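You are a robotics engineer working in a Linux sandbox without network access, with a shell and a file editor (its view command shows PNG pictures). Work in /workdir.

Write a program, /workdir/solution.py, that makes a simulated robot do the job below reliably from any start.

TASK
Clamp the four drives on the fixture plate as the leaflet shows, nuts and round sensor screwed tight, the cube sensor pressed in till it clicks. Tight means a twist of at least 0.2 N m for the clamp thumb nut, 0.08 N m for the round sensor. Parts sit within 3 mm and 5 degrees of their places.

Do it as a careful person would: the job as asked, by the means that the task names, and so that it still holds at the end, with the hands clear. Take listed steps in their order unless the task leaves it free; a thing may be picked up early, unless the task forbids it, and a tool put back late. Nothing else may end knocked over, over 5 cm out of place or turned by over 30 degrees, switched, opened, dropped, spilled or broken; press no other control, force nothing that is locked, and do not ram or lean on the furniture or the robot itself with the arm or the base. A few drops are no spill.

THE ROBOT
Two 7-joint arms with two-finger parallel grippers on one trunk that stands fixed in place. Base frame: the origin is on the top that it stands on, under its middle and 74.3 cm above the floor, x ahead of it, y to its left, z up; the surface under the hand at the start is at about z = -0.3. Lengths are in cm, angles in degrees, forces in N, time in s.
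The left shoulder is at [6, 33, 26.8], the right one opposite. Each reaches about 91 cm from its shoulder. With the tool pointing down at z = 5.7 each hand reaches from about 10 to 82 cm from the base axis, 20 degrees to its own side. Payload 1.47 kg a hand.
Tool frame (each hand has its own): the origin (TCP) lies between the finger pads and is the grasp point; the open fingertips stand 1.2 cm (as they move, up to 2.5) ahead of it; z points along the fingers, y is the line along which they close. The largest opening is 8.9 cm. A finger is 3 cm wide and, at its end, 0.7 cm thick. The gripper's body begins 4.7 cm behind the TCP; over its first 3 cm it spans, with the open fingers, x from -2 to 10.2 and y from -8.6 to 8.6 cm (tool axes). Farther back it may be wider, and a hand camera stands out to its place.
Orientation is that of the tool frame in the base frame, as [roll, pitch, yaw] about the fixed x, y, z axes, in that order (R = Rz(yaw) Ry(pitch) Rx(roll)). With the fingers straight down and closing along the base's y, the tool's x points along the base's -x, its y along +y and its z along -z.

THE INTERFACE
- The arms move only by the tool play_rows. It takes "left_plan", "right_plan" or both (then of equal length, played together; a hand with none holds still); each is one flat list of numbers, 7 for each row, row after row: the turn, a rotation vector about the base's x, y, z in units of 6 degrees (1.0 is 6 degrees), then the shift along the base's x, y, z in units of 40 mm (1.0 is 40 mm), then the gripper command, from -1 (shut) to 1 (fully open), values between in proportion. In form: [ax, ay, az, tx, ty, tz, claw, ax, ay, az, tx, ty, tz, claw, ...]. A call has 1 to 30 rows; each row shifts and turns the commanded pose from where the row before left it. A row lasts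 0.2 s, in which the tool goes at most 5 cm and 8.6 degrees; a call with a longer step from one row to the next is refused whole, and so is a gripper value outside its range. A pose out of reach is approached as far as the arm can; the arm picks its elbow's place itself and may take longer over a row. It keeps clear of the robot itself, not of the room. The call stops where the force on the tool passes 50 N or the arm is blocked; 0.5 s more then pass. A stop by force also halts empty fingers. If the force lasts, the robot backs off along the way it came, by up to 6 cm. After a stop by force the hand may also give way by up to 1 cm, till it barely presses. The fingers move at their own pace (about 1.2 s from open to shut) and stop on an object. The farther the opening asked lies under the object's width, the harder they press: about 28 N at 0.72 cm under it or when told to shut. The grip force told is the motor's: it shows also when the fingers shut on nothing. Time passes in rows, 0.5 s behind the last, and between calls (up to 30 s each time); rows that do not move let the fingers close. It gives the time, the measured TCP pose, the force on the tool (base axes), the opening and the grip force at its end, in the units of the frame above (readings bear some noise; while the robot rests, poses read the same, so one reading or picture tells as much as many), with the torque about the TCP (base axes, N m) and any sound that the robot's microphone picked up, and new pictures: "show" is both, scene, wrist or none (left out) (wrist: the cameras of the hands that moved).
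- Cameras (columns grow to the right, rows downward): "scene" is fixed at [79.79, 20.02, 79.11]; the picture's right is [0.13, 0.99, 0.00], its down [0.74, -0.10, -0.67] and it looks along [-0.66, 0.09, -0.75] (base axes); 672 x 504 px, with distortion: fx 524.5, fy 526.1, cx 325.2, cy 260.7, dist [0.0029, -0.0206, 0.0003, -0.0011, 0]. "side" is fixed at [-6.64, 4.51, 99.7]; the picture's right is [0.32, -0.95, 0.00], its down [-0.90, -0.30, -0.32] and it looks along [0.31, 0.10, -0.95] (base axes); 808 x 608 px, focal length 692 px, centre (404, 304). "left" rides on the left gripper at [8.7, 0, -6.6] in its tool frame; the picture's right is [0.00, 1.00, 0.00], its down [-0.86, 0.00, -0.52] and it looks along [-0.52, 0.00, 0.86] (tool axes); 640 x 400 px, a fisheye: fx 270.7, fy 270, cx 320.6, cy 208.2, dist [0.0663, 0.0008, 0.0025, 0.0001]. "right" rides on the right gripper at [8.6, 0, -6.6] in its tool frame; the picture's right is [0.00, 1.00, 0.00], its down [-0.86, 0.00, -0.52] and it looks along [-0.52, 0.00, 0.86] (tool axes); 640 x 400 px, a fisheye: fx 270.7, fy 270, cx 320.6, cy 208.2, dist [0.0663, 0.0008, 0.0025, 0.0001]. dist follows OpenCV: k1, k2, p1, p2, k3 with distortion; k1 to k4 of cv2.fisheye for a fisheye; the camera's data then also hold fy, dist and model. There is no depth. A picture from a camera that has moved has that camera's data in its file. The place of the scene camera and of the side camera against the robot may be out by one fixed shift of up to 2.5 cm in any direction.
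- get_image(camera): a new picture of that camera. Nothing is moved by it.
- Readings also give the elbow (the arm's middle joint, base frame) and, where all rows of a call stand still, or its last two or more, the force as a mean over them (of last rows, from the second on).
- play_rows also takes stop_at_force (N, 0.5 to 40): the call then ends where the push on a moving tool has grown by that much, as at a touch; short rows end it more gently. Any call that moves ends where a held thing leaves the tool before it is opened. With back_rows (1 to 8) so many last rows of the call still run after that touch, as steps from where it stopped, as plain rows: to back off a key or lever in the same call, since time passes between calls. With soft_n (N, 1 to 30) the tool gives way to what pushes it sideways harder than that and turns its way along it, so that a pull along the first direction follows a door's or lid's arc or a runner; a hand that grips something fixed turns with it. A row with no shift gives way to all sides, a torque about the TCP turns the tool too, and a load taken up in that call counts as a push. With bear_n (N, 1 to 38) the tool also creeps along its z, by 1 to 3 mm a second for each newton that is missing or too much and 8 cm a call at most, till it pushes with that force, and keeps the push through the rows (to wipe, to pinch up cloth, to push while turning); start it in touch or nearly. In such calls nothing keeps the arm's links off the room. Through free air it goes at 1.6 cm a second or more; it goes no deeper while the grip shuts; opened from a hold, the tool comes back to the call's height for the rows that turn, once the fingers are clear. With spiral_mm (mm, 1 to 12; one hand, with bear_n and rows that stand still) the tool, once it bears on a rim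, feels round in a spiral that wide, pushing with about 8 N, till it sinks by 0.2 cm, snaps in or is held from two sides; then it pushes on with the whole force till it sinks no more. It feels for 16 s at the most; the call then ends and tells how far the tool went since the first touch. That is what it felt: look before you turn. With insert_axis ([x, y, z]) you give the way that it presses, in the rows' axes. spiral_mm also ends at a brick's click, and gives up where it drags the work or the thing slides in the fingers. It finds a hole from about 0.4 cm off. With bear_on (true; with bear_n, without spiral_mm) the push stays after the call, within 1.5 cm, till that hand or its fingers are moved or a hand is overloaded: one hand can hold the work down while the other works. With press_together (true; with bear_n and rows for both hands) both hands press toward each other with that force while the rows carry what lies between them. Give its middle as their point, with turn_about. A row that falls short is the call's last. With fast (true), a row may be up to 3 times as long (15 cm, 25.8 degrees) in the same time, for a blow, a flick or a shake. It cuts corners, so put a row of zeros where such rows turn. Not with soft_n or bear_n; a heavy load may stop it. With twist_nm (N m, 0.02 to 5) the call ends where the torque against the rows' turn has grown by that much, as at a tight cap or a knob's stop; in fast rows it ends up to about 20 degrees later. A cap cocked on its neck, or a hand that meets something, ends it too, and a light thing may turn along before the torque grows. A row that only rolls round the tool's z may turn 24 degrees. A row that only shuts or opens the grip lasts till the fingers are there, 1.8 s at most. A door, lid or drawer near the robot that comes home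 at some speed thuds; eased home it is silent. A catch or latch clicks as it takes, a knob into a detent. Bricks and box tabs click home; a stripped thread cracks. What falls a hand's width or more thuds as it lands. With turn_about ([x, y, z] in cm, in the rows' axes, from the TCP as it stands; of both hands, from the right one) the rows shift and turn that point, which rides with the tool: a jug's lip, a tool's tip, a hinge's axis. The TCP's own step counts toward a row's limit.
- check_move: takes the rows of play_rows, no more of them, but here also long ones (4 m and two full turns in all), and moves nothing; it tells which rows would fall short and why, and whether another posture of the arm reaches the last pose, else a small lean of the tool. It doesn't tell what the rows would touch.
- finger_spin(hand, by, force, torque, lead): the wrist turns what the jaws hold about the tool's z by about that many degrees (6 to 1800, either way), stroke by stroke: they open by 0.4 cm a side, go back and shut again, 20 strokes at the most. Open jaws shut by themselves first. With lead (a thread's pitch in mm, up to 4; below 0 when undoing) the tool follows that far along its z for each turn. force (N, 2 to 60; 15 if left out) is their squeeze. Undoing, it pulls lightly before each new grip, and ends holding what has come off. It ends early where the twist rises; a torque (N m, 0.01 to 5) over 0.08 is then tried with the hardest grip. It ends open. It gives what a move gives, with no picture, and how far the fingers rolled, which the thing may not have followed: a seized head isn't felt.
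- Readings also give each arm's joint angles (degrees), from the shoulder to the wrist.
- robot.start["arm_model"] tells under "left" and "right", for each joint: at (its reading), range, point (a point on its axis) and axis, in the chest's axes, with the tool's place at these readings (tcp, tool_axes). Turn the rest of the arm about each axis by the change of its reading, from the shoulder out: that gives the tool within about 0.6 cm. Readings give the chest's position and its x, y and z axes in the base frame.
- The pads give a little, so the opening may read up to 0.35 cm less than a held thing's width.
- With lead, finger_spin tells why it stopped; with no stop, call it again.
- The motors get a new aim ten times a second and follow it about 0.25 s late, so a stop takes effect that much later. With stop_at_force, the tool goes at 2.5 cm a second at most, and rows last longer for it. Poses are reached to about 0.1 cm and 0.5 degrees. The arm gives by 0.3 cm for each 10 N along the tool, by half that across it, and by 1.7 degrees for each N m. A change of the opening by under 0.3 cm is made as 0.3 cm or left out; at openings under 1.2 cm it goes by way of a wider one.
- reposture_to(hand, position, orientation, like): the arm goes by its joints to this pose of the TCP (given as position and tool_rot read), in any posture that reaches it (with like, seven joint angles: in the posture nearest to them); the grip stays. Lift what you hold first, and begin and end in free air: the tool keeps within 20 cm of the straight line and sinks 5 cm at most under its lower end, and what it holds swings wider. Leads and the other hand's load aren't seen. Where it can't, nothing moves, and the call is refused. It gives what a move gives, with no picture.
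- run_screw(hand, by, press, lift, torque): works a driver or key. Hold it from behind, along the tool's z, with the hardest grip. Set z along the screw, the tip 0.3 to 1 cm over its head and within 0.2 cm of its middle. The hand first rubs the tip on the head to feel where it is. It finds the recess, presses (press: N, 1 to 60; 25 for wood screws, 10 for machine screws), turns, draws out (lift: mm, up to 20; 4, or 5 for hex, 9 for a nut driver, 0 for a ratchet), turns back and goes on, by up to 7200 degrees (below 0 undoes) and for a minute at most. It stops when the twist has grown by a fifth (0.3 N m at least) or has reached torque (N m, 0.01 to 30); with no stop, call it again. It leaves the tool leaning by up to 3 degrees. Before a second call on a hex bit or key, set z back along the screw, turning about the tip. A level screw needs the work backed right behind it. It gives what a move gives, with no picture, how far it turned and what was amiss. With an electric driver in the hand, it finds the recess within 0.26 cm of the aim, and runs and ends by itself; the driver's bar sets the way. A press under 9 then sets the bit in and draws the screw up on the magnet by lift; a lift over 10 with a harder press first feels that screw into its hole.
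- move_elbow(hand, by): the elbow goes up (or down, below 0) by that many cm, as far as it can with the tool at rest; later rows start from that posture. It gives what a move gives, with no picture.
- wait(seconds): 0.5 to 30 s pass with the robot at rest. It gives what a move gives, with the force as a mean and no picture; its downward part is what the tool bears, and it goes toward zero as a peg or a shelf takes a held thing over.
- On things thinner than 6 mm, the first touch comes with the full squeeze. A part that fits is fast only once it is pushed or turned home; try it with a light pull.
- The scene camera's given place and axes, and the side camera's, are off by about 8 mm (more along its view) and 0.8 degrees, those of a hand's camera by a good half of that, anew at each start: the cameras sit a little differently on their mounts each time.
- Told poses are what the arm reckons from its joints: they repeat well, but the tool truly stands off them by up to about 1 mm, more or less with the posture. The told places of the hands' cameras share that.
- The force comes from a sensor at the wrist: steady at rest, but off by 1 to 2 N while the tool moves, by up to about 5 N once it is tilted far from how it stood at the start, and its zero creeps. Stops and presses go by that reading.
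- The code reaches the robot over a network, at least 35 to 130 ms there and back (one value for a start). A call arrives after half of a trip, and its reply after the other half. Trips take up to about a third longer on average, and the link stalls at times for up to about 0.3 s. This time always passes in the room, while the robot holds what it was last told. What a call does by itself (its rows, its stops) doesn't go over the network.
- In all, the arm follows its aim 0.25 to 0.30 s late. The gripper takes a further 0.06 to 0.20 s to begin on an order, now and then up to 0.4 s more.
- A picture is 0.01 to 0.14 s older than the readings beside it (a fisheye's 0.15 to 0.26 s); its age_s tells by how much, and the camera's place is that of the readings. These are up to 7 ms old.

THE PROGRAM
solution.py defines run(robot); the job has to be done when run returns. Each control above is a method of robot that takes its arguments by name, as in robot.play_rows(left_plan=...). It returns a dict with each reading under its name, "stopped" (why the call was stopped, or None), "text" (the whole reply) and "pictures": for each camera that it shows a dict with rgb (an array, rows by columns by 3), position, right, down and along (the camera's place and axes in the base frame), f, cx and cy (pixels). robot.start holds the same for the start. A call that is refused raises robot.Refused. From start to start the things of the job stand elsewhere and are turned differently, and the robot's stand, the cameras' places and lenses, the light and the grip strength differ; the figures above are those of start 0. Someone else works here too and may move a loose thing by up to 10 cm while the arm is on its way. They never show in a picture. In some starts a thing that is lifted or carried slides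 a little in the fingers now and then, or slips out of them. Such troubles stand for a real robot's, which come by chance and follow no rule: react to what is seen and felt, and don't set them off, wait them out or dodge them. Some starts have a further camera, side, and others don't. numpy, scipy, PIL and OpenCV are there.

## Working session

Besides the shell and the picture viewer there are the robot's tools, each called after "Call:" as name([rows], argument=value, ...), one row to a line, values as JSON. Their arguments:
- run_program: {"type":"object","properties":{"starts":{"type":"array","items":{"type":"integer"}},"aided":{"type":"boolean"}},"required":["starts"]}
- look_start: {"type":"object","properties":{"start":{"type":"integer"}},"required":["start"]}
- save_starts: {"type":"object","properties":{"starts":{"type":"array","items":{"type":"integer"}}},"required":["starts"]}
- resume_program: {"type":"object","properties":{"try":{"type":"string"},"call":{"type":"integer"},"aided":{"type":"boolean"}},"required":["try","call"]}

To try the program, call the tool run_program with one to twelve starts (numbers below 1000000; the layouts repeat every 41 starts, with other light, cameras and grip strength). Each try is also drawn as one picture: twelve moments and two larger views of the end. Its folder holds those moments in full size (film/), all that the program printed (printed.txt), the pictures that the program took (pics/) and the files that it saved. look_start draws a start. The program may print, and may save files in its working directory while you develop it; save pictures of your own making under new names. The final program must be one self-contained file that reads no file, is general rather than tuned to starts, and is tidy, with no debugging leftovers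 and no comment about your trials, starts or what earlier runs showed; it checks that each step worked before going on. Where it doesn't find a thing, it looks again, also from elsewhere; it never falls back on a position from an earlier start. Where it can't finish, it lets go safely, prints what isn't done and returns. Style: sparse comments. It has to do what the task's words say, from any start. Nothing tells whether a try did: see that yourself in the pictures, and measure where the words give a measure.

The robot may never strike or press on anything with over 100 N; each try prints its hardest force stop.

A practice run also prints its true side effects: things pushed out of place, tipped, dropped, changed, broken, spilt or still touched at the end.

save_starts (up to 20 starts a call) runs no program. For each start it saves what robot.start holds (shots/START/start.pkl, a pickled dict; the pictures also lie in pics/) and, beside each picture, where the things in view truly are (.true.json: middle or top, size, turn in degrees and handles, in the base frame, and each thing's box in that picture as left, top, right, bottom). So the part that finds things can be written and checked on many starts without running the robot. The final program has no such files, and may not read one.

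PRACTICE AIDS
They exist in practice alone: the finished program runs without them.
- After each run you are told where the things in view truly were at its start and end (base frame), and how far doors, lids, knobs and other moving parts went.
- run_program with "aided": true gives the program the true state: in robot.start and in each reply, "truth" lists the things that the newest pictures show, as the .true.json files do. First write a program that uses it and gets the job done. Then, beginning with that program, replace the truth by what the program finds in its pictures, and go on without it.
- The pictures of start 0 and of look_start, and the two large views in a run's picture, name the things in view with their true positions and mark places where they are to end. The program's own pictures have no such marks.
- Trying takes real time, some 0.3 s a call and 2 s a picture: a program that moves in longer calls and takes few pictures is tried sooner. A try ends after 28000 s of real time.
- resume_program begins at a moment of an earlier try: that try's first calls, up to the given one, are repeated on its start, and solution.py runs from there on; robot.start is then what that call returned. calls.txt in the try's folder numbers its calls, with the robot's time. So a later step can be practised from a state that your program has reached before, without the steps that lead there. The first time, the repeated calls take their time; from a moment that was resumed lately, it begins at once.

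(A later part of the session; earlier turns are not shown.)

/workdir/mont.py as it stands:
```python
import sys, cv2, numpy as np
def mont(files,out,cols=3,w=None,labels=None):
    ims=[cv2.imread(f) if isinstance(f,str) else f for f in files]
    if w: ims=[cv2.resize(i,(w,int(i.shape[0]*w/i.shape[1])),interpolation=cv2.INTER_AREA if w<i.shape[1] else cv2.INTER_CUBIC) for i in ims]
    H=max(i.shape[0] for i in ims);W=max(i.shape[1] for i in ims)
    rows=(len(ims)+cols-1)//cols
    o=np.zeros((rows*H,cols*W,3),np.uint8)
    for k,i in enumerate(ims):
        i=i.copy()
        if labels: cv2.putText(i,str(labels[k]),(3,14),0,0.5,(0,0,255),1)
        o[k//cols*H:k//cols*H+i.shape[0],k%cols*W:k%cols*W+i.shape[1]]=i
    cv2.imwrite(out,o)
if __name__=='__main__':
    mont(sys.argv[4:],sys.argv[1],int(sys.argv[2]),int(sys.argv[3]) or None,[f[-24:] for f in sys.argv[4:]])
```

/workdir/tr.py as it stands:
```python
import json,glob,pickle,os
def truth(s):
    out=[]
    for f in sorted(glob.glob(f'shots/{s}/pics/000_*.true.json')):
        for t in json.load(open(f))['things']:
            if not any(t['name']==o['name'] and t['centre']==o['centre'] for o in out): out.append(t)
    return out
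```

```bash
cd /workdir && cat src/k_grasps.py; cat src/g_motion.py
```

```text
from h_finding import *  #dev


# ---------------------------------------------------------------- choosing grasps

CARRY_HEIGHT = 14.0
SIGHT_LINE = np.linspace((8, 0, -6), (2.5, 0, -0.3), 9)
# How far the hand rolls to either side while it screws a part on, and with how little it can make do.
SWEEPS = {"round": (45, 30, 20, 10), "nut": (30,)}


class Grasp:
    """A pose of the tool in a part's frame, given by where the fingertips end."""

    def __init__(self, tip, approach, closing, width, spare, cost, tolerance=0.35):
        self.tool = pose(tip - approach * tip_reach(width), np.c_[np.cross(closing, approach), closing, approach])
        self.width, self.opening, self.cost, self.tolerance = width, min(width + spare, FULL_OPENING), cost, tolerance


# For upright parts: ways round, width, lowest height of the pads, spare opening, shifts along the pads, leans.
ANY_WAY = tuple(range(0, 360, 30))
HOLDS = {
    "comb": ((0, 180), 2.0, 1.1, (1.2, 0.7), (0, -2.6, 2.6), (0, -15, 15, -30, 30)),
    "bar": ((0, 180), 3.0, 0.25, (1.2, 0.7), (0, -2.5, 2.5), (0, -12, 12, -25, 25)),
    "sleeve": (ANY_WAY, 1.8, 4.6, (1.2,), (0,), (0, -20, 20)),
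    "nut": (ANY_WAY, 2.66, 0.5, (1.2, 0.7), (0,), (0,)),
    "round": (ANY_WAY, 1.6, 1.0, (1.2,), (0,), (0,)),
    "cube": ((0, 90, 180, 270), 1.6, 0.75, (1.2,), (0,), (0,)),
    **dict.fromkeys(DRIVES, ((90, 270), 0.7, 4.7, (0.65,), (0, -2, 2), (0, -15, 15, -30, 30))),
}


def upright_grasps(part):
    ways, width, floor, spares, offsets, leans = HOLDS[part.kind]
    for way, spare, offset, lean in itertools.product(ways, spares, offsets, np.radians(leans)):
        along, closing = turn(Z, way)[:3, :2].T
        yield Grasp(along * (offset + 0.7 * np.sin(lean)) + Z * (floor + 1.5 * abs(np.sin(lean))),
                    along * np.sin(lean) - Z * np.cos(lean), closing, width, spare,
                    1.2 * abs(offset) + 8 * abs(lean) + 3 * (spares[0] - spare))


def extent(shape, direction):
    reach = shape.corners @ direction
    return reach.min(), reach.max()


def turning_grasps(part, up, new_up, overhang=0.0):
    """Slanted grasps with which a part can be set down on another side."""
    (floor, top), (new_floor, new_top) = extent(part.shape, up), extent(part.shape, new_up)
    closing = np.cross(new_up, up)
    sides = extent(part.shape, closing)
    for side, slant, cost in ((1, 34, 0), (1, 27, 1.5), (-1, 56, 0.5), (-1, 63, 2)):
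        s, c = np.sin(np.radians(slant)), np.cos(np.radians(slant))
        tip = (closing * np.mean(sides) + up * max(floor + 0.25 + 1.5 * s, (floor + top) / 2 - c, top - 3.5)
               + new_up * max(new_floor + 0.2 - overhang + 1.5 * c, (new_floor + new_top) / 2 - 1.5 * s - c))
        yield Grasp(tip, -c * up - s * new_up, side * closing, np.ptp(sides), 1.2, cost)


def shifting_grasps(part, up):
    """Grasps that need only be good enough to carry a part, as it lies, to a better spot."""
    shape = part.shape
    first = X if abs(up[2]) > 0.5 else Z
    floor, top = extent(shape, up)
    for way in ANY_WAY if shape.is_round and abs(up[2]) > 0.5 else (0, 90, 180, 270):
        along = apply(turn(up, way), first)
        closing = np.cross(up, along)
        sides, ends = extent(shape, closing), extent(shape, along)
        if np.ptp(sides) > 7.5:
            continue
        for depth, spare, offset, lean in itertools.product((2.2, 0.9), (0.9, 0.45), (0, -1, 1), np.radians((0, -20, 20, -40, 40))):
            out = offset * np.clip(0.3 * np.ptp(ends), 1.0, 4.0)
            tip = (along * (np.mean(ends) + out + 0.7 * np.sin(lean)) + closing * np.mean(sides)
                   + up * (max(floor + 0.2, top - depth) + 1.5 * abs(np.sin(lean))))
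            yield Grasp(tip, along * np.sin(lean) - up * np.cos(lean), closing, np.ptp(sides), spare,
                        2 * abs(offset) + 8 * abs(lean) + 2 * (depth < 1) + 3 * abs(closing[2]) + 5 * (0.9 - spare),
                        min(0.7, np.ptp(sides) / 2))


def raised(T, world, part=None, held=None):
    """The pose straight above at which the fingers, and what they hold, pass over everything."""
    lowest = T[2, 3] - 2.5 if part is None else apply(T @ held, part.shape.corners)[:, 2].min()
    tops = [world.level + CARRY_HEIGHT] + [p.top + 1.4 for p in world.placed()]
    return shift(z=max(max(tops) - lowest, 0)) @ T


def crowding(world, T, grasp, without):
    """How tight the hand sits between other things; infinite where it does not fit."""
    cost = 0.0
    for P, least, ample, lowest in zip(hand_points((grasp.width, grasp.opening)), (0.12, 0.45), (0.6, 1.5), (0.0, 0.7)):
        P = apply(T, P)
        room = min(world.distance(P, without, 2.0).min(), world.robot_distance(P[::2]).min() - 0.2,
                   world.berth_distance(P).min())
        if room < least or P[:, 2].min() < world.level + lowest:
            return np.inf
        cost += 5 * max(0, 1 - room / ample) ** 2
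    return cost + 2 * (world.part_distance(apply(T, SIGHT_LINE), without).min() < 0.6)


def swings(T, sweep):
    return [T @ turn(Z, a) for a in np.linspace(-sweep, sweep, 7)] if sweep else [T]


def tightness(hand, part, grasp, T, sweep):
    return max(crowding(hand.world, swing, grasp, [part]) for swing in swings(T, sweep))


def arm_strain(hand, part, grasp, T, sweep):
    return hand.postures([raised(T, hand.world, part, inv(grasp.tool)), T] + swings(T, 1.3 * sweep)[::6])[1].min(initial=np.inf)


def seat_sweep(hands, part, seats):
    """The widest of a part's sweeps for which there is room at a seat; None if no hand gets there."""
    for sweep, grasp, seat in itertools.product(SWEEPS.get(part.kind, [0]), upright_grasps(part), seats):
        T = seat @ grasp.tool
        if np.isfinite(tightness(hands[0], part, grasp, T, sweep)):
            if any(np.isfinite(arm_strain(hand, part, grasp, T, sweep)) for hand in hands):
                return sweep
    return None


def choose(hands, part, grasps, goals, sweep=0, sequel=None):
    """The best hand, grasp and goal for bringing a part to one of the goals (pose, cost), or None.

    Without `sequel`, which tells the cost of going on from a goal, the first that works is taken.
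    """
    world, options, known = hands[0].world, [], {}
    goals = [(goal, extra + gap(part.pose, goal)[1] / 150) for goal, extra in goals]
    for grasp in grasps:
        cost = grasp.cost + crowding(world, part.pose @ grasp.tool, grasp, [part])
        if np.isfinite(cost):
            options += [(cost + extra + i + 2 * len(hand.shunned), hand, grasp, goal)
                        for goal, extra in goals for i, hand in enumerate(hands)]

    def once(measure, hand, grasp, T, roll):
        key = (measure, hand, grasp.opening, roll, *T.round(2).ravel())
        if key not in known:
            known[key] = measure(hand, part, grasp, T, roll)
        return known[key]

    best, least, sequels = None, np.inf, {}
    for cost, hand, grasp, goal in sorted(options, key=lambda option: option[0]):
        later = sequels.get(id(goal), 0)
        for measure, user, where, roll in ((arm_strain, hand, part.pose, 0), (tightness, hands[0], goal, sweep),
                                           (arm_strain, hand, goal, sweep)):
            if cost + later < least - 1:
                cost += once(measure, user, grasp, where @ grasp.tool, roll)
        if cost + later < least - 1:
            if not sequel:
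                return hand, grasp, goal
            if id(goal) not in sequels:
                sequels[id(goal)] = sequel(goal)
            if cost + sequels[id(goal)] < least:
                best, least = (hand, grasp, goal), cost + sequels[id(goal)]
    return best


def next_sides(shape, up):
    """The sides to turn up next, on the shortest way to upright."""
    def can_turn(a, b):
        return abs(a @ b) < 0.5 and np.ptp(extent(shape, np.cross(a, b))) < 7.5

    return [Z] if can_turn(up, Z) else [side for side in SIDES if can_turn(up, side) and can_turn(side, Z)]


def bench_goals(world, part, up, height=0.0):
    """Poses on free spots of the bench with the given side up, and their costs."""
    P = on_grid(world.level + 0.3)[::3, ::3].reshape(-1, 3)
    room = np.min([on_map(world.bare, P) - 1, world.part_distance(P, [part], 8.0), world.robot_distance(P) - 5, P[:, 0] - 10], 0)
    cost = 0.7 * (8 - room) + norm(P - part.last_seen) / 15
    spots, goals = [], []
    for i in np.argsort(np.where(room > 2.5, cost, np.inf))[:np.sum(room > 2.5)]:
        if len(spots) < 8 and all(norm(P[i] - P[j]) > 5 for j in spots):
            spots.append(i)
    for i, yaw in itertools.product(spots, ANY_WAY):
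        T = flat(*P[i, :2], world.level + height, yaw) @ resting(part.shape, up)
        body = apply(T, part.shape.skin[::5])
        if min(world.distance(body, [part]).min(), on_map(world.bare, body).min()) > 1.2:
            goals.append((T, cost[i]))
    return goals


def plan(hands, part, seats, sweep, look_ahead=True):
    """The next move toward a seat: into it, onto another side, or else to a spot with more room."""
    world, up = hands[0].world, side_up(part.pose)

    def sequel(goal):
        if any(goal is seat for seat in seats):
            return 0
        with part.imagined(goal):
            move = plan(hands, part, seats, sweep, False)
        return 3 * crowding(world, goal @ move[1].tool, move[1], [part]) if move else np.inf

    def moves():
        if up is Z:
            yield upright_grasps(part), [(seat, 0) for seat in seats], sweep
        else:
            # To get round the middle of an upturned nut, the fingertips have to stand out past its rim.
            overhang = 0.5 * (part.kind == "nut" and up[2] < 0)
            for side in next_sides(part.shape, up):
                yield turning_grasps(part, up, side, overhang), bench_goals(world, part, side, 0.7 * overhang), 0
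        if look_ahead:
            elsewhere = [goal for goal in bench_goals(world, part, up) if np.any(np.array(gap(goal[0], part.pose)) > (3, 20))]
            yield shifting_grasps(part, up), elsewhere, 0

    return next(filter(None, (choose(hands, part, *move, look_ahead and sequel) for move in moves())), None)


def plan_aside(hands, part):
    """A move that lays a part out of the way, if it can be in the slot that it came from."""
    up = side_up(part.pose)
    goals = bench_goals(hands[0].world, part, up) + ([(part.slot, -10)] if up is Z and part.slot is not None else [])
    return choose(hands, part, upright_grasps(part) if up is Z else shifting_grasps(part, up), goals)


def plan_drag(hands, part):
    """A touch on a part's top, and a short slide from there toward more room."""
    world, back = hands[0].world, inv(part.pose)
    P = apply(part.pose, part.shape.skin)
    top = P[np.argmax(P[:, 2] - 0.5 * norm((P - part.centre)[:, :2]))]

    def room(slide):
        return np.min([world.distance(P + slide, [part]), world.robot_distance(P + slide) - 2, on_map(world.bare, P + slide)], 0)

    goals, touches = [], []
    for way, length in itertools.product(yaw_of(part.pose) + np.arange(0, 360, 15), (2.5, 4.5)):
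        rooms = [room(slide) for slide in np.linspace(0, length, 5)[:, None] * turn(Z, way)[:3, 0]]
        if np.min(rooms) > min(rooms[0].min() - 0.2, 0) and rooms[-1].mean() > rooms[0].mean():
            goals.append((pose(length * turn(Z, way)[:3, 0]) @ part.pose, -5 * (rooms[-1].mean() + rooms[-1].min())))
    for way, lean in itertools.product(ANY_WAY, (0, -20, 20, -40, 40)):
        along, closing, approach = (turn(Z, way) @ DOWN @ turn(Y, lean))[:3, :3].T
        tip = top + 1.4 * np.sign(round(along[2], 3)) * along
        touches.append(Grasp(apply(back, tip), back[:3, :3] @ approach, back[:3, :3] @ closing, 0, 0, abs(lean) / 5))
    return choose(hands, part, touches, goals)


def plan_tow(hands, plate, part, seats):
    """A short slide of the plate, by a stud, that gives the hand more room at a part's seats on it."""
    world, here, stud = hands[0].world, plate.pose, np.array([STUD_X, 0, 6.0])

    def sweep_at(T):
        with plate.imagined(T):
            return seat_sweep(hands, part, [T @ seat for seat in seats[:3]]) or 0

    def room_at(T):
        P = apply(T, plate.shape.skin[::3])
        return min(world.distance(P, [plate]).min(), world.robot_distance(P).min(), on_map(world.bare, P).min(), 0.4)

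    goals, sweep_now, room_now = [], sweep_at(here), room_at(here)
    for way, length in itertools.product(ANY_WAY, (1.5, 2.5, 3.8)):
        slide = length * turn(Z, way)[:3, 0]
        # Towed from aside its middle, the plate may swing round the stud.
        ends = [here @ pose(slide) @ about(stud, turn(Z, rate * slide[1])) for rate in (0, 4.7)]
        sweep = min(map(room_at, ends)) > room_now - 0.2 and min(map(sweep_at, ends))
        if sweep > sweep_now:
            goals.append((ends[0], length + abs(slide[1]) / 2 - sweep / 2))
    return choose(hands, plate, [Grasp(stud, -Z, turn(Z, way)[:3, 1], 0.8, 1.6, 0) for way in ANY_WAY], goals, 0, lambda goal: 0)
from f_world import *  #dev


# ---------------------------------------------------------------- moving the arms

PARKED = np.array([-80.0, 12, 0, 70, 0, 105, 0])
TUCKED = np.array([-40.0, 0, 100, 0, 100])
TRANSIT_FLOOR = 8.0


class Trouble(Exception):
    """A step did not go as planned."""


class NoWay(Trouble):
    """An arm cannot get to a pose."""


class Refusal(NoWay):
    """The robot does not take a call."""


class Hand:
    """One arm with its gripper and camera."""

    def __init__(self, robot, name, readings, world):
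        self.robot, self.name, self.readings, self.world = robot, name, readings, world
        self.arm = Arm(robot.start["arm_model"][name], np.array(robot.start["chest position"]))
        self.other = None
        self.aim, self.asked = self.pose, FULL_OPENING
        self.mount, self.gains = np.eye(4), np.ones(3)
        self.load = self.held = self.load_width = self.sag = None
        self.heard, self.shunned, self.rng = "", [], np.random.default_rng(0)

    def read(self, key):
        return np.array(self.readings[f"{self.name}_{key}"], float)

    @property
    def pose(self):
        return pose(self.read("position"), Rotation.from_euler("xyz", self.read("tool_rot"), degrees=True).as_matrix())

    @property
    def joints(self):
        return self.read("joint angles")

    @property
    def opening(self):
        return float(self.read("gripper_width"))

    def call(self, control, **arguments):
        try:
            reply = getattr(self.robot, control)(**arguments)
        except self.robot.Refused as refusal:
            raise Refusal(f"{control} was refused ({refusal})") from refusal
        self.readings.update(reply)
        self.heard += "".join(line for line in reply["text"].splitlines() if line.startswith("heard"))
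        return reply

    def check_load(self):
        if self.load and self.opening < self.load_width - 0.3:
            part, self.load = self.load, None
            part.last_seen = apply(self.pose @ self.held, part.shape.centre)
            raise Trouble(f"the {part.name} slipped out of the fingers")

    def unload(self, T):
        """Notes that the load now rests in a pose."""
        part, self.load = self.load, None
        part.lay(T)
        return part

    def row(self, T, count=1):
        degrees = Rotation.from_matrix(T[:3, :3] @ self.aim[:3, :3].T).as_rotvec(degrees=True)
        claw = np.clip(2 * self.asked / FULL_OPENING - 1, -1, 1)
        return np.r_[degrees / 6 / count, (T - self.aim)[:3, 3] / 4 / count, claw].tolist()

    def can_reach(self, T):
        return "fall short" not in self.call("check_move", **{f"{self.name}_plan": self.row(T)})["text"]

    def play(self, T, count, **options):
        """Moves the commanded pose to T in so many rows; tells whether the move ran to its end."""
        start, way, row = self.aim, (T - self.aim)[:3, 3], self.row(T, count)
        for first in range(0, count, 30):
            reply = self.call("play_rows", **{f"{self.name}_plan": row * min(30, count - first)}, **options)
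            if "out of reach" in reply["text"] and not reply["stopped"] and np.any(np.array(gap(self.pose, T)) > (0.25, 3)):
                self.aim = self.pose
                raise NoWay(f"the {self.name} arm does not reach {T[:3, 3].round()}")
            if reply["stopped"]:
                share = np.clip((self.pose - start)[:3, 3] @ way / (way @ way + 1e-9), -0.2, 1)
                reached = pose(start[:3, 3] + share * way, blend(start, T, share)[:3, :3])
                self.aim = reached if gap(reached, self.pose)[0] < 0.3 else self.pose
                break
        else:
            self.aim = T
        self.check_load()
        if not self.load and "left the tool" in (reply["stopped"] or ""):
            return self.play(T, count, **options)
        return self.aim is T

    def line(self, T, speed=15.0, **options):
        distance, angle = gap(self.aim, T)
        return self.play(T, int(max(angle / 8, distance / (0.2 * speed))) + 1, **options)

    def feel(self, T, force=5.0, speed=2.5):
        """Goes straight toward a pose and stops at a touch; tells whether it got there."""
        return self.line(T, speed, stop_at_force=force)

    def grip(self, opening):
        self.asked = min(opening, FULL_OPENING)
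        self.play(self.aim, 1)

    def rest(self):
        self.call("wait", seconds=0.5)
        self.check_load()
        return self.read("wrist_force")

    def look(self):
        self.rest()
        return View(self.call("get_image", camera=self.name)["pictures"][self.name], self)

    def look_askance(self):
        """A view after a roll of the wrist, where there is room for that."""
        for roll in (-65, 65) if self.joints[6] > 0 else (65, -65):
            q = self.joints + roll * np.eye(7)[6]
            if self.arm.slack(q).min() > 2 and self.clearance(q[None], True)[0] > 1.2 and self.go_to(q):
                return [self.look()]
        return []

    def clearance(self, Q, in_transit=False):
        """The least room round the arm in each posture; in transit the hand and its load count in full."""
        C, r, link = self.arm.spheres(Q)
        if in_transit:
            extra = beads((0, -self.opening / 2, 0), (0, self.opening / 2, 0), 2.5, 2)
            if self.load is not None:
                shape = self.load.shape
                P = apply(self.held, shell(shape.centre - shape.half, shape.centre + shape.half, 3.0))
                extra = np.r_[extra, np.c_[P, np.full(len(P), 0.5)]]
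            R, p = self.arm.frames(Q)
            C = np.concatenate([C, extra[:, :3] @ R[7].transpose(0, 2, 1) + p[7][:, None]], 1)
            r, link = np.r_[r, extra[:, 3]], np.r_[link, np.full(len(extra), 8)]

        def between(links, centres, radii):
            mine = np.isin(link, links)
            return (norm(C[:, mine, None] - centres[:, None]) - r[mine, None] - radii).min((1, 2))

        def own(links):
            return C[:, np.isin(link, links)], r[np.isin(link, links)]

        out = (link >= 2) & ((link < 7) | in_transit)
        P = C[:, out]
        floor = self.world.level + TRANSIT_FLOOR * in_transit
        room = np.min([self.world.distance(P), P[..., 2] - floor, self.world.robot_distance(P),
                       *(norm(P - bump) - 12 for bump in self.world.bumps)], 0)
        if in_transit and self.load:
            # A load stays over the bench.
            room[:, -1] = np.minimum(room[:, -1], on_map(self.world.inland, P[:, -1]))
        far, far_radii, _ = self.other.arm.spheres(self.other.joints if in_transit else PARKED)
        return np.min([(room - r[out]).min(1), between(range(2, 9), far, far_radii) - 3.5, between((4, 5), *own((0, 1))) - 0.2,
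                       between((7, 8), *own((0, 1))) + 2.2, between((7, 8), *own((2, 3)))], 0)

    def strain(self, Q):
        """How poor each posture is; infinite where it cannot be used."""
        room, slack = self.clearance(Q), self.arm.slack(Q)
        cost = (2 * np.maximum(0, 4.5 - room) ** 2 + (np.maximum(0, 1 - slack / 25) ** 2).sum(1) * 8
                + (Q[:, 2] / 70) ** 2 + (Q[:, 4] / 90) ** 2 + 10 * np.maximum(0, 1 - np.abs(Q[:, 5]) / 25) ** 2
                + np.maximum(0, (55 - Q[:, 3]) / 8) ** 2 + 8 * (np.abs(Q[:, 4]) > 100))
        return np.where((room > 1.2) & (slack.min(1) > 3), cost, np.inf)

    def postures(self, poses):
        """Postures at the first pose from which straight moves lead through the others, and their strain."""
        first = self.arm.solve(poses[0])
        if len(first):
            strain = self.strain(first)
            first = first[np.argsort(strain)[:min(30, np.isfinite(strain).sum())]]
        if not len(first):
            return first, np.zeros(0)
        Q, passed, reached = first, [first], np.ones(len(first), bool)
        for A, B in zip(poses, poses[1:]):
            distance, angle = gap(A, B)
            count = int(max(distance / 5, angle / 15)) + 1
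            for i in range(count):
                Q, ok = self.arm.follow(Q, blend(A, B, (i + 1) / count))
                reached &= ok
                passed.append(Q)
        strain = np.where(reached, self.strain(np.concatenate(passed)).reshape(len(passed), -1).max(0), np.inf)
        strain += 5 * sum(norm((T - poses[0])[:2, 3]) < 1.5 and gap(T, poses[0])[1] < 14 for T in self.shunned)
        return first[np.isfinite(strain)], strain[np.isfinite(strain)]

    def lowest(self):
        """The pose straight below at which the arm runs out of room."""
        T, Q = self.aim, self.joints[None]
        while T[2, 3] > self.world.level:
            Q, reached = self.arm.follow(Q, shift(z=-1) @ T)
            if not reached[0] or self.clearance(Q)[0] < 0.5:
                break
            T = shift(z=-1) @ T
        return T

    def route(self, goal):
        """Postures through which the joints can go straight to a goal, or None."""
        start = self.joints
        need = min(1.5, self.clearance(np.array([start, goal]), True).min() - 0.3)

        def free(a, b):
            return self.clearance(np.linspace(a, b, int(np.abs(a - b).max() / 3) + 3), True).min() > need

        if free(start, goal):
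            return [goal]
        along, tuck, scatter = self.rng.uniform(0, 1, (3, 1500, 1))
        vias = start + along * (goal - start)
        vias[:, 1:6] += np.maximum(1.5 * tuck - 0.5, 0) * (TUCKED - vias[:, 1:6])
        vias += self.rng.normal(0, 1, vias.shape) * (3 + 50 * scatter ** 2)
        vias = vias[(self.arm.slack(vias).min(1) > 8) & (self.clearance(vias, True) > 3.5)]
        tips, weight = self.arm.frames(vias)[1][7], 5 if self.load else 1
        vias = vias[np.argsort(sum(norm(vias - q) + weight * norm(tips - self.arm.forward(q)[:3, 3]) for q in (start, goal)))]
        trees = [[start]], [[goal]]
        for via in np.r_[vias[:40], vias[40::3]]:
            links = []
            for tree in trees:
                nearest = tree[:1] + sorted(tree[1:], key=lambda path: norm(path[-1] - via) + 20 * len(path))[:2]
                link = [path + [via] for path in itertools.islice((p for p in nearest if free(p[-1], via)), 1)]
                tree += link
                links += link
            if len(links) == 2:
                return links[0][1:] + links[1][-2::-1]
        return None

    def reposture(self, q):
        """Goes to a posture, in legs short enough for the tool to keep near a straight line."""
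        def in_halves():
            return np.abs(self.joints - q).max() > 8 and self.reposture((self.joints + q) / 2) and self.reposture(q)

        path = self.arm.frames(np.linspace(self.joints, q, 15))[1][7]
        if norm(path - np.linspace(path[0], path[-1], 15)).max() > 16 or path[:, 2].min() < path[[0, -1], 2].min() - 3.5:
            return in_halves()
        start = self.joints
        try:
            if "force" in (self.swing(q)["stopped"] or ""):
                if self.pose[2, 3] > self.world.level + 25:
                    self.world.bumps.append(self.pose[:3, 3])
                self.swing(start)
                raise NoWay(f"the {self.name} arm met something on its way")
        except Refusal:
            return in_halves()
        return gap(self.arm.forward(q), self.pose)[0] < 0.4 and np.abs(self.joints - q).max() < 15

    def swing(self, q):
        T = self.arm.forward(q)
        angles = Rotation.from_matrix(T[:3, :3]).as_euler("xyz", degrees=True)
        reply = self.call("reposture_to", hand=self.name, position=T[:3, 3].tolist(), orientation=angles.tolist(), like=q.tolist())
        self.aim = T if gap(T, self.pose)[0] < 0.4 else self.pose
        self.check_load()
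        return reply

    def go_to(self, goal):
        """Goes to a posture; where the arm settles in another on the way, it goes on from there."""
        for _ in range(3):
            route = self.route(goal)
            if not route or all(self.reposture(q) for q in route):
                return bool(route)
        return False

    def travel(self, poses):
        """Goes through free air to the first pose, in a posture that suits the straight moves through the others."""
        self.other.park()
        Q, strain = self.postures(poses)
        for _ in range(5):
            if not len(Q):
                break
            best = Q[np.argmin(strain + np.abs(Q - self.joints).max(1) / 60)]
            if self.go_to(best) and all(map(self.can_reach, poses[1:2])):
                return
            unlike = np.abs(Q - best).max(1) > 15
            Q, strain = Q[unlike], strain[unlike]
        self.shunned += [poses[0]] * 4
        raise NoWay(f"the {self.name} arm finds no way to {poses[0][:3, 3].round()}")

    def park(self):
        """Swings the arm out to its own side, clear of the work."""
        goal = np.r_[PARKED[:6], np.clip(self.joints[6], -100, 100)]
        if np.abs(self.joints - goal).max() > 15 and not self.go_to(goal):
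            raise NoWay(f"the {self.name} arm cannot leave the work")
```

```bash
cd /workdir && cat dev_log.py; cat t88.py; cat loc.py; cat resume.py; cat build.py; cat mk.sh
```

```text
import time as _time, pickle as _pickle, traceback as _tb
_call = Hand.call
DEV={'n':0,'data':[],'log':open('log.txt','w'),'t0':_time.time(),'truth':[]}
np.set_printoptions(linewidth=200,suppress=True,precision=2)
def log(*a):
    print(*a,file=DEV['log'],flush=True)
def _logged(self, control, **a):
    try: r=_call(self, control, **a)
    except Refusal as e:
        log('   REFUSED',control,e,np.round(a.get('like',0)),np.round(a.get('position',0),1)); raise
    DEV['n']+=1
    if control not in('get_image',):
        L=self.readings;h=self.name
        known=('time_s','chest','left_','right_')
        extra=[l for l in r['text'].split('\n') if not l.startswith(known) and 'joints allow' not in l]
        o={k:v for k,v in a.items() if not k.endswith('plan') and k not in('position','orientation','like','hand','seconds')}
        n=len(a.get(h+'_plan',[]))//7
        if control=='check_move':
            if 'fall short' in r['text']: log('   CHECK',extra)
        elif control!='wait' or extra or DEV.get('all'):
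            log(f"   #{DEV['n']} {L['time_s']} {h[0]} {control[:6]}{n or ''} {o or ''} p{L[h+'_position']} r{L[h+'_tool_rot']} F{L[h+'_wrist_force']} T{L[h+'_wrist_torque']} w{L[h+'_gripper_width']}/{L[h+'_gripper_force']}".replace(', ',',').replace("'",''),
              ('q'+str(np.round(L[h+'_joint angles']).astype(int).tolist()).replace(' ','')+' d%.0f'%np.abs(self.joints-a.get('like',self.joints)).max()) if control in('reposture_to','finger_spin') else '',' | '.join(extra))
    else:
        c=a['camera'];DEV['truth']=r.get('truth') or []
        DEV['data'].append(dict(n=DEV['n'],tag=DEV.get('tag'),hand=self.name,camera=c,pic={k:v for k,v in r['pictures'][c].items() if k!='rgb'},tool=self.pose,opening=self.opening,
             q={k.name:k.joints for k in (self,self.other)},truth=r.get('truth'),load=self.load and self.load.name,held=self.held,mount=self.mount,gains=self.gains,level=self.world.level,
             parts={p.name:(p.kind,None if p.pose is None else p.pose.copy()) for p in self.world.parts}))
    return r
Hand.call=_logged
def dump():
    _pickle.dump(DEV['data'],open('views.pkl','wb'))
    if 'job' in DEV:
        J=DEV['job'];W=J.world
        _pickle.dump(DEV.get('states',[]),open('states.pkl','wb'))
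def snapshot(tag):
    J=DEV['job'];W=J.world
    DEV.setdefault('states',[]).append(dict(n=DEV['n'],tag=tag,level=W.level,maps=(W.leaflets,W.bench,W.clutter,W.bare),parts=[(p.kind,p.name,p.pose,p.last_seen) for p in W.parts],
        hands=[(h.name,h.mount,h.gains,h.aim,h.asked) for h in J.hands],steps=[(s.part in J.scout.built,s.fastened) for s in J.steps]))
def off(part,T):
    c=[t for t in DEV['truth'] if TRUE_KINDS.get(t['name'])==part.kind]
    if T is None or not c: return '-'
    m=apply(T,part.shape.centre);t=min(c,key=lambda t:norm(m-t['centre']))
    return 'off%s yaw%.1f tilt%.1f/%s'%(m-t['centre']+(part.kind=='board')*.8*Z,wrap(yaw_of(T)-t['yaw'],180),tilt_of(T),t['tilt'])
def patch(owner,name,after,before=None):
    f=owner[name] if isinstance(owner,dict) else getattr(owner,name)
    def g(*a,**k):
        t=_time.process_time()
        if before: before(*a,**k)
        r=f(*a,**k);DEV['dt']=_time.process_time()-t
        try: after(r,*a,**k)
        except Exception: log(_tb.format_exc())
        return r
    owner.__setitem__(name,g) if isinstance(owner,dict) else setattr(owner,name,g)
def _surveyed(r,self):
    DEV['truth']=[t for d in DEV['data'] for t in d['truth'] or []]
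    log('SURVEY level %.2f cpu %.0f'%(self.world.level,DEV['dt']))
    for p in self.world.parts: log('  s',p.name,None if p.pose is None else p.centre,off(p,p.pose))
patch(Scout,'survey',_surveyed)
patch(Scout,'fit',lambda f,self,part,views,T,aside,up=.08:log('  fit v%d'%(len(DEV['data'])-1),part.name,len(views),aside,'e%.2f p%.2f s%.2f n%.0f'%(f.edges,f.paint,f.score,f.evidence),'moved',apply(f.pose,part.shape.centre)-apply(T,part.shape.centre),off(part,f.pose)))
def _sl(r,self,hand,view):
    c,w,slid=self.note;T=view.tool@hand.held
    log('  load v%d'%(len(DEV['data'])-1),'close e%.2f n%.0f wide e%.2f'%(c.edges,c.evidence,w.edges),'SLID' if slid else '','by',apply(hand.held,hand.load.shape.centre)-apply(DEV['held'],hand.load.shape.centre),'%.1f'%gap(hand.held,DEV['held'])[1],off(hand.load,T))
patch(Scout,'sight_load',_sl,lambda self,hand,view:DEV.update(held=hand.held))
patch(Scout,'locate',lambda r,self,part,*a:log('LOCATED',part.name,part.centre,off(part,part.pose)),lambda self,part,*a:log('LOCATE',part.name))
patch(Census,'find',lambda r,self,part,*a:log('  find',part.name,r,self.note[:2],self.note[2] and 's%.2f'%self.note[2].score,'%.0fs'%DEV['dt']))
def _plan(r,hands,part,seats,sweep,ahead=True):
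    if ahead: log('PLAN',part.name,'sweep',sweep,r and (r[0].name,'cost %.1f'%r[1].cost,'open %.2f'%r[1].opening,'seat' if any(r[2] is s for s in seats) else 'bench',r[2][:3,3]),'%.0fs'%DEV['dt'])
patch(globals(),'plan',_plan)
def _do(self,step):
    DEV['tag']=step.part.name;log('STEP',step.part.name,'call',DEV['n'],'t',self.hands[0].readings['time_s']);snapshot(step.part.name);dump()
patch(Job,'do',lambda r,self,step:log('DONE',step.part.name,DEV.get('misfit')),_do)
patch(Step,'sits',lambda r,self,*a:DEV.update(misfit=np.array(self.misfit())))
patch(Job,'offer',lambda r,self,hand,T,entry:log('  offered',(hand.pose-T)[:3,3]),lambda self,hand,T,entry:log('  offer',T[:3,3]))
patch(Job,'__init__',lambda r,self,robot:DEV.update(job=self))
patch(Trouble,'__init__',lambda r,self,*a:isinstance(self,Refusal) or log('TROUBLE',*a))
_run=run
def run(robot):
    try: _run(robot)
    except Exception as e: log(_tb.format_exc());print('CRASH',repr(e)[:100])
    finally: log('END t',DEV['job'].hands[0].readings['time_s'],'real %.0f'%(_time.time()-DEV['t0']),'MB',__import__('resource').getrusage(0).ru_maxrss//1024);dump()
from loc import *
for tag,J,st,V in cases(['029*','03*'],int(sys.argv[1]),lambda p,n,i:'drive' in n):
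    S=J.scout;p=st.part;seat=J.plate.pose@st.seats[0];st0=state(*tag.split(':')[0].split('_start'),p.name)[2].part.pose
    fs=[S.fit(p,V,T,.25,.3) for T in (p.pose,st0,seat) if T is not None];f=max(fs,key=lambda f:f.score)
    if f.edges<.5: continue
    e,t=truth_of(V,p,f.pose)
    print(tag,p.kind,'e%.2f'%f.edges,'dyaw %.0f tilt %.0f/%s'%(wrap(yaw_of(f.pose)-t['yaw']),tilt_of(f.pose),t['tilt']),np.array([marks_seen(V,p.shape,A,J.world.around(p)) for A in doubles(p,f.pose)]).round(2))
from dv import *
import re
def cases(pats,half=None,keep=lambda *a:True):
    "yields path,J,step,views for each circle of a locate"
    P=sorted(p for a in pats for p in glob.glob('runs/'+a))
    for path in P if half is None else P[half::2]:
        if not os.path.exists(path+'/views.pkl'): continue
        D=pickle.load(open(path+'/views.pkl','rb'));n=0;N=[]
        for l in open(path+'/log.txt'):
            m=re.match(r'   #(\d+)',l)
            if m: n=int(m[1])
            if l.startswith('LOCATE '): N.append((n,l[7:-1]))
        for n,name in N:
            I=[i for i,d in enumerate(D) if d['n']>n+2][:4];I=[i for i in I if D[i]['opening']>8.5 and D[i]['tool'][2,3]<24]
            if len(I)<3 or D[I[0]]['tag']!=name or not keep(path,name,I[-1]): continue
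            _,H,V=load(path,True,lambda i,d,D:i in I);V=[v for v in V if v]
            J,W,st=state(*path[5:].split('_start'),name)
            for p in W.parts:
                p.pose=V[-1].d['parts'][p.name][1]
                if p.pose is not None: p.lay(p.pose)
            yield path[5:]+':%d'%I[-1],J,st,V
def truth_of(V,p,T=None):
    c=apply(p.pose if T is None else T,p.shape.centre);ts=[t for t in things(V) if TRUE_KINDS.get(t['name'])==p.kind]
    t=min(ts,key=lambda t:norm(c-t['centre']),default=None)
    return (norm(c-t['centre']),t) if t else (-1,None)
# resume.py RUN START TAG : dev build that starts from the state saved at that step
import sys,pickle,zlib,base64,os,numpy as np
run,s,tag=sys.argv[1:4]
st=[x for x in pickle.load(open(f'runs/{run}_start{s}/states.pkl','rb')) if x['tag']==tag][0]
st['maps']=[(m.dtype.name,np.pad(m,((0,0),(390-m.shape[1],0)),'edge').astype(np.float16).tobytes()) for m in st['maps']]
def plain(x):
    if isinstance(x,np.ndarray): return ('arr',x.tolist())
    if isinstance(x,(list,tuple)): return [plain(y) for y in x]
    return x.item() if isinstance(x,np.generic) else x
blob=base64.b64encode(zlib.compress(pickle.dumps({k:plain(v) for k,v in st.items()}),9))
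open('/tmp/dev_resume.py','w').write(f'''
import zlib,base64
def _arr(x): return np.array(x[1]) if isinstance(x,tuple) else [_arr(y) for y in x] if isinstance(x,list) else x
ST={{k:_arr(v) for k,v in _pickle.loads(zlib.decompress(base64.b64decode({blob!r}))).items()}}
def _resume(self):
    J=DEV['job'];W=J.world;W.level=ST['level'];DEV['n']=ST['n']
    W.leaflets,W.bench,W.clutter,W.bare=[np.frombuffer(b,np.float16).reshape(GRID.shape[:2]).astype(t) for t,b in ST['maps']]
    W.inland=(ndimage.distance_transform_edt(W.bench)-ndimage.distance_transform_edt(~W.bench))*CELL
    W.parts+=[Part(k,n) for k,n,_,_ in ST['parts'][len(W.parts):]]
    for p,(k,n,T,l) in zip(W.parts,ST['parts']): p.pose,p.last_seen=T,l
    J.hands.sort(key=lambda h:h.name!=ST['hands'][0][0])
    for h,x in zip(J.hands,ST['hands']): h.mount,h.gains,h.aim,h.asked=x[1:]
    for h in J.hands:
        if gap(h.aim,h.pose)[0]>.5: h.aim,h.asked=h.pose,h.opening
    for s,x in zip(J.steps,ST['steps']): s.done,s.fastened=x
    for p in W.parts:
        if p.pose is not None: p.lay(W.settled(p,p.pose))
    for s in J.steps:
        if s.done: self.build_in(s)
Scout.survey=_resume
_do0=Job.do
Job.do=lambda self,step:step.done or _do0(self,step)
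''')
os.system('./mk.sh /tmp/dev_resume.py '+' '.join(sys.argv[4:]));print('call',st['n'])
import sys,glob
files=sys.argv[1:] or sorted(glob.glob('src/[a-z]_*.py'))
out=''
for f in files:
    t=''.join(l for l in open(f) if '#dev' not in l or (sys.argv[1:] and 'import' not in l))
    out+=t.strip('\n')+'\n\n\n'
open('solution.py','w').write(out.rstrip('\n')+'\n')
#!/bin/bash
# dev build
head -2 dev_truth.py > /tmp/dev_kinds.py
python3 build.py src/[a-z]_*.py /tmp/dev_kinds.py dev_log.py "$@" && python3 -m py_compile solution.py
```

```bash
cd /workdir && cat dv.py; grep -n "LOCATE\|TROUBLE\|find \|STEP\|fit v3[6-9]\|fit v4[0-1]" runs/035_start89/log.txt | cut -c1-220 | head -50
```

```text
import sys,pickle,time,glob,os;sys.path.insert(0,'src')
import importlib
globals().update({k:v for k,v in importlib.import_module(sorted(os.path.basename(f)[:-3] for f in glob.glob('src/[a-z]_*.py'))[-1]).__dict__.items() if not k.startswith('__')})
from d_vision import *
from mont import mont
import tr
exec(open('dev_truth.py').read())
np.set_printoptions(linewidth=200,suppress=True,precision=3)
class Rb: start=pickle.load(open('shots/0/start.pkl','rb'))
def load(path,told_mount=False,only=None):
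    D=pickle.load(open(path+'/views.pkl','rb'));R=dict(Rb.start);W=World();H={h:Hand(Rb,h,R,W) for h in HANDS};H['left'].other=H['right'];H['right'].other=H['left'];V=[]
    pics=[f for f in sorted(glob.glob(path+'/pics/*.png'),key=lambda f:int(os.path.basename(f).split('_')[0])) if not os.path.basename(f).startswith('000_')]
    for i,d in enumerate(D):
        if only and not only(i,d,D): V.append(None);continue
        if 'rgb' not in d['pic']: d['pic']['rgb']=cv2.imread(pics[i-len(D)])[...,::-1].copy()
        h=d['hand'];a=H[h]
        for k in HANDS: R[k+'_joint angles']=d['q'][k]
        R[h+'_position']=d['tool'][:3,3];R[h+'_tool_rot']=Rotation.from_matrix(d['tool'][:3,:3]).as_euler('xyz',degrees=True);R[h+'_gripper_width']=d['opening']
        a.load=d['load'] and Part(d['parts'][d['load']][0],d['load']);a.held=d['held']
        if told_mount: a.mount=d['mount'];a.gains=d.get('gains',a.gains)
        v=View(d['pic'],a);v.d=d;V.append(v)
    for a in H.values(): a.load=None
    return W,H,V
def things(V):
    out=[]
    for v in V:
        for t in v.d['truth'] or []:
            if not any(t['name']==o['name'] and norm(np.subtract(t['centre'],o['centre']))<.3 for o in out): out.append(t)
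    return out
def overlay(v,shape,T,others=(),size=380,half=None,found=False):
    o=Outline(v,shape,T,others,0)
    u=v.project(apply(T,shape.corners)) if not o.count else o.pixels
    c=(u.min(0)+u.max(0))/2;half=half or np.ptp(u,axis=0).max()/2+8;k=size/2/half
    im=cv2.warpAffine((255*(v.rgb[...,::-1]/255.)**.7).astype(np.uint8),np.array([[k,0,size/2-k*c[0]],[0,k,size/2-k*c[1]]]),(size,size),flags=cv2.INTER_CUBIC)
    if o.count:
        for p,a in zip(o.pixels,o.agreement(np.zeros(6),1).max(1)): cv2.circle(im,tuple((((p-c)*k+size/2)*16).astype(int).tolist()),14,(0,255,0) if a>.4 else (0,0,255),-1,cv2.LINE_AA,4)
    return im
def loadcal(s):
    W,H,V=load(f'runs/010_start{s}');f=f'runs/010_start{s}/cal.pkl'
    if not os.path.exists(f): c=calibrate(V);pickle.dump((c,{k:(h.mount,h.gains) for k,h in H.items()}),open(f,'wb'))
    c,m=pickle.load(open(f,'rb'))
    for k,h in H.items(): h.mount,h.gains=m[k]
    return W,H,V,c
def world_at(W,v,skip=None):
    W.parts=[];W.level=v.d['level']
    for n,(k,T) in v.d['parts'].items():
        p=Part(k,n);W.parts.append(p)
        if T is not None and n!=skip: p.lay(T)
    return next((p for p in W.parts if p.name==skip),None)
def state(run,s,tag):
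    st=[x for x in pickle.load(open(f'runs/{run}_start{s}/states.pkl','rb')) if x['tag']==tag][0]
    J=Job(Rb);W=J.world;W.level=st['level'];W.leaflets,W.bench,W.clutter,W.bare=[np.pad(m,((0,0),(GRID.shape[1]-m.shape[1],0)),'edge') for m in st['maps']];W.inland=(ndimage.distance_transform_edt(W.bench)-ndimage.distance_transform_edt(~W.bench))*CELL
    W.parts+=[Part(k,n) for k,n,_,_ in st['parts'][len(W.parts):]]
    for p,(k,n,T,l) in zip(W.parts,st['parts']): p.pose,p.last_seen=T,l
    for a,x in zip(J.steps,st['steps']):
        a.done,a.fastened=x
        if a.done: J.scout.build_in(a)
    return J,W,next(a for a in J.steps if a.part.name==tag)
def tight(W,p,T,g):
    r=[]
    for i,Pt in enumerate(hand_points((g.width,g.opening))):
        Pt=apply(T,Pt);m=(.12,.45)[i]
        r+=[(W.wall_distance(Pt).min()-m,i,'wall'),(W.distance(Pt,W.parts).min()-m+1e-4,i,'clutter'),(W.robot_distance(Pt).min()-.2-m,i,'robot'),(W.berth_distance(Pt).min()-m,i,'berth'),(Pt[:,2].min()-W.level-(0,.7)[i],i,'table')]
        r+=[(q.distance(Pt).min()-m+1e-3,i,q.name) for q in W.placed([p])]
    return '%.2f %d %s'%min(r)
19:  find fixture plate True ([0.93, 0.6, 0.53], [0.65, 0.63, 0.18, 0.18, 0.18]) s0.63 4s
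20:  find rack True ([0.3, 0.27, 0.24], [0.67, 0.31, 0.19, 0.14, 0.06]) s0.66 3s
21:  find board True ([0.84, 0.6, 0.53], [0.71, 0.51, 0.25, 0.24, 0.13]) s0.70 2s
22:  find clamp bar True ([0.84, 0.51, 0.46], [0.7, 0.12, 0.04]) s0.70 2s
23:  find first comb True ([0.81, 0.72, 0.63], [0.65, 0.59, 0.41, 0.38, 0.27]) s0.59 4s
24:  find second comb True ([0.72, 0.63, 0.5], [0.59, 0.38, 0.27, 0.26, 0.2]) s0.57 3s
25:  find round sensor True ([0.81, 0.71, 0.64], [0.75, 0.58, 0.41, 0.33, 0.25]) s0.73 2s
26:  find first thumb nut True ([0.93, 0.92, 0.9], [0.82, 0.81, 0.75, 0.75]) s0.73 1s
27:  find second thumb nut True ([0.92, 0.9, 0.27], [0.75, 0.75]) s0.72 1s
28:  find cube sensor True ([0.78, 0.77, 0.76], [0.43, 0.26, 0.25, 0.25]) s0.52 1s
46:STEP round sensor call 42 t 57.8
130:STEP first comb call 126 t 323.6
170:STEP second comb call 167 t 385.3
198:STEP red drive call 196 t 430.8
209:TROUBLE the red drive slipped out of the fingers
211:LOCATE red drive
217:  fit v39 red drive 4 0.25 e0.85 p0.86 s0.74 n212 moved [-0.05  0.01  0.04] off[ 0.03 -0.03  0.06] yaw-0.6 tilt0.1/0
218:  fit v39 red drive 4 0.25 e0.09 p0.12 s0.01 n271 moved [-0.23 -0.16  0.09] off[  6.01 -15.86   1.61] yaw89.5 tilt4.7/0
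219:  fit v39 red drive 4 0.25 e0.09 p0.11 s0.01 n312 moved [-0.25 -0.04  0.16] off[  5.99 -15.74   2.69] yaw89.6 tilt2.3/0
220:  fit v39 yellow drive 4 0.25 e0.83 p0.89 s0.73 n232 moved [ 0.01 -0.01 -0.  ] off[ 0.   -0.    0.02] yaw-0.4 tilt0.0/0
221:  fit v39 blue drive 4 0.25 e0.76 p0.52 s0.39 n216 moved [-0.01 -0.03  0.01] off[0.01 0.04 0.03] yaw-0.3 tilt0.0/0
222:  fit v39 green drive 4 0.25 e0.80 p0.69 s0.55 n212 moved [ 0.   -0.02  0.  ] off[-0.02  0.04  0.03] yaw-0.5 tilt0.0/0
223:  fit v39 rack 4 0.25 e0.73 p0.83 s0.60 n235 moved [-0.02 -0.    0.  ] -
224:LOCATED red drive [20.72 35.56  3.36] off[ 0.02 -0.04  0.06] yaw-0.6 tilt0.1/0
228:  fit v40 red drive 1 0.25 e0.94 p0.99 s0.92 n70 moved [ 0.01  0.02 -0.06] off[ 0.03 -0.02  0.  ] yaw-0.8 tilt0.2/0
230:  fit v41 red drive 1 0.25 e0.88 p0.94 s0.83 n94 moved [0.02 0.01 0.  ] off[ 0.05 -0.01  0.03] yaw-0.5 tilt0.0/0
231:  fit v41 red drive 2 0.08 e0.88 p0.98 s0.86 n165 moved [-0.   -0.01 -0.  ] off[ 0.05 -0.02  0.03] yaw-0.5 tilt0.0/0
258:STEP yellow drive call 254 t 519.7
287:STEP blue drive call 284 t 563.5
315:STEP green drive call 313 t 606.2
343:STEP first sleeve call 342 t 649.5
374:STEP second sleeve call 372 t 698.6
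407:STEP clamp bar call 404 t 752.9
437:STEP first thumb nut call 433 t 795.4
452:TROUBLE the first thumb nut slipped out of the fingers
454:LOCATE first thumb nut
465:  find first thumb nut True ([0.89, 0.87, 0.84], [0.41, 0.4, 0.4, 0.4, 0.4]) s0.40 6s
466:LOCATED first thumb nut [32.71 -2.98  0.91] off[ 0.21  0.12 -0.09] yaw-7.1 tilt18.4/59
473:TROUBLE the first thumb nut is no longer where it was
475:LOCATE first thumb nut
488:LOCATED first thumb nut [32.69 -2.96  0.9 ] off[ 0.19  0.14 -0.1 ] yaw-10.5 tilt18.3/59
500:TROUBLE the first thumb nut is no longer where it was
502:LOCATE first thumb nut
515:LOCATED first thumb nut [32.78 -3.02  0.92] off[ 0.28  0.08 -0.08] yaw-8.3 tilt19.3/59
552:TROUBLE the first thumb nut slipped out of the fingers
555:LOCATE first thumb nut
566:  find first thumb nut True ([0.78, 0.57, 0.51], [0.63, 0.62, 0.62, 0.62, 0.62]) s0.63 7s
567:LOCATED first thumb nut [38.88 23.97  0.25] off[ 0.08 -0.03  0.05] yaw69.9 tilt178.7/180
652:STEP second thumb nut call 652 t 1306.1
690:STEP cube sensor call 688 t 1517.3
```

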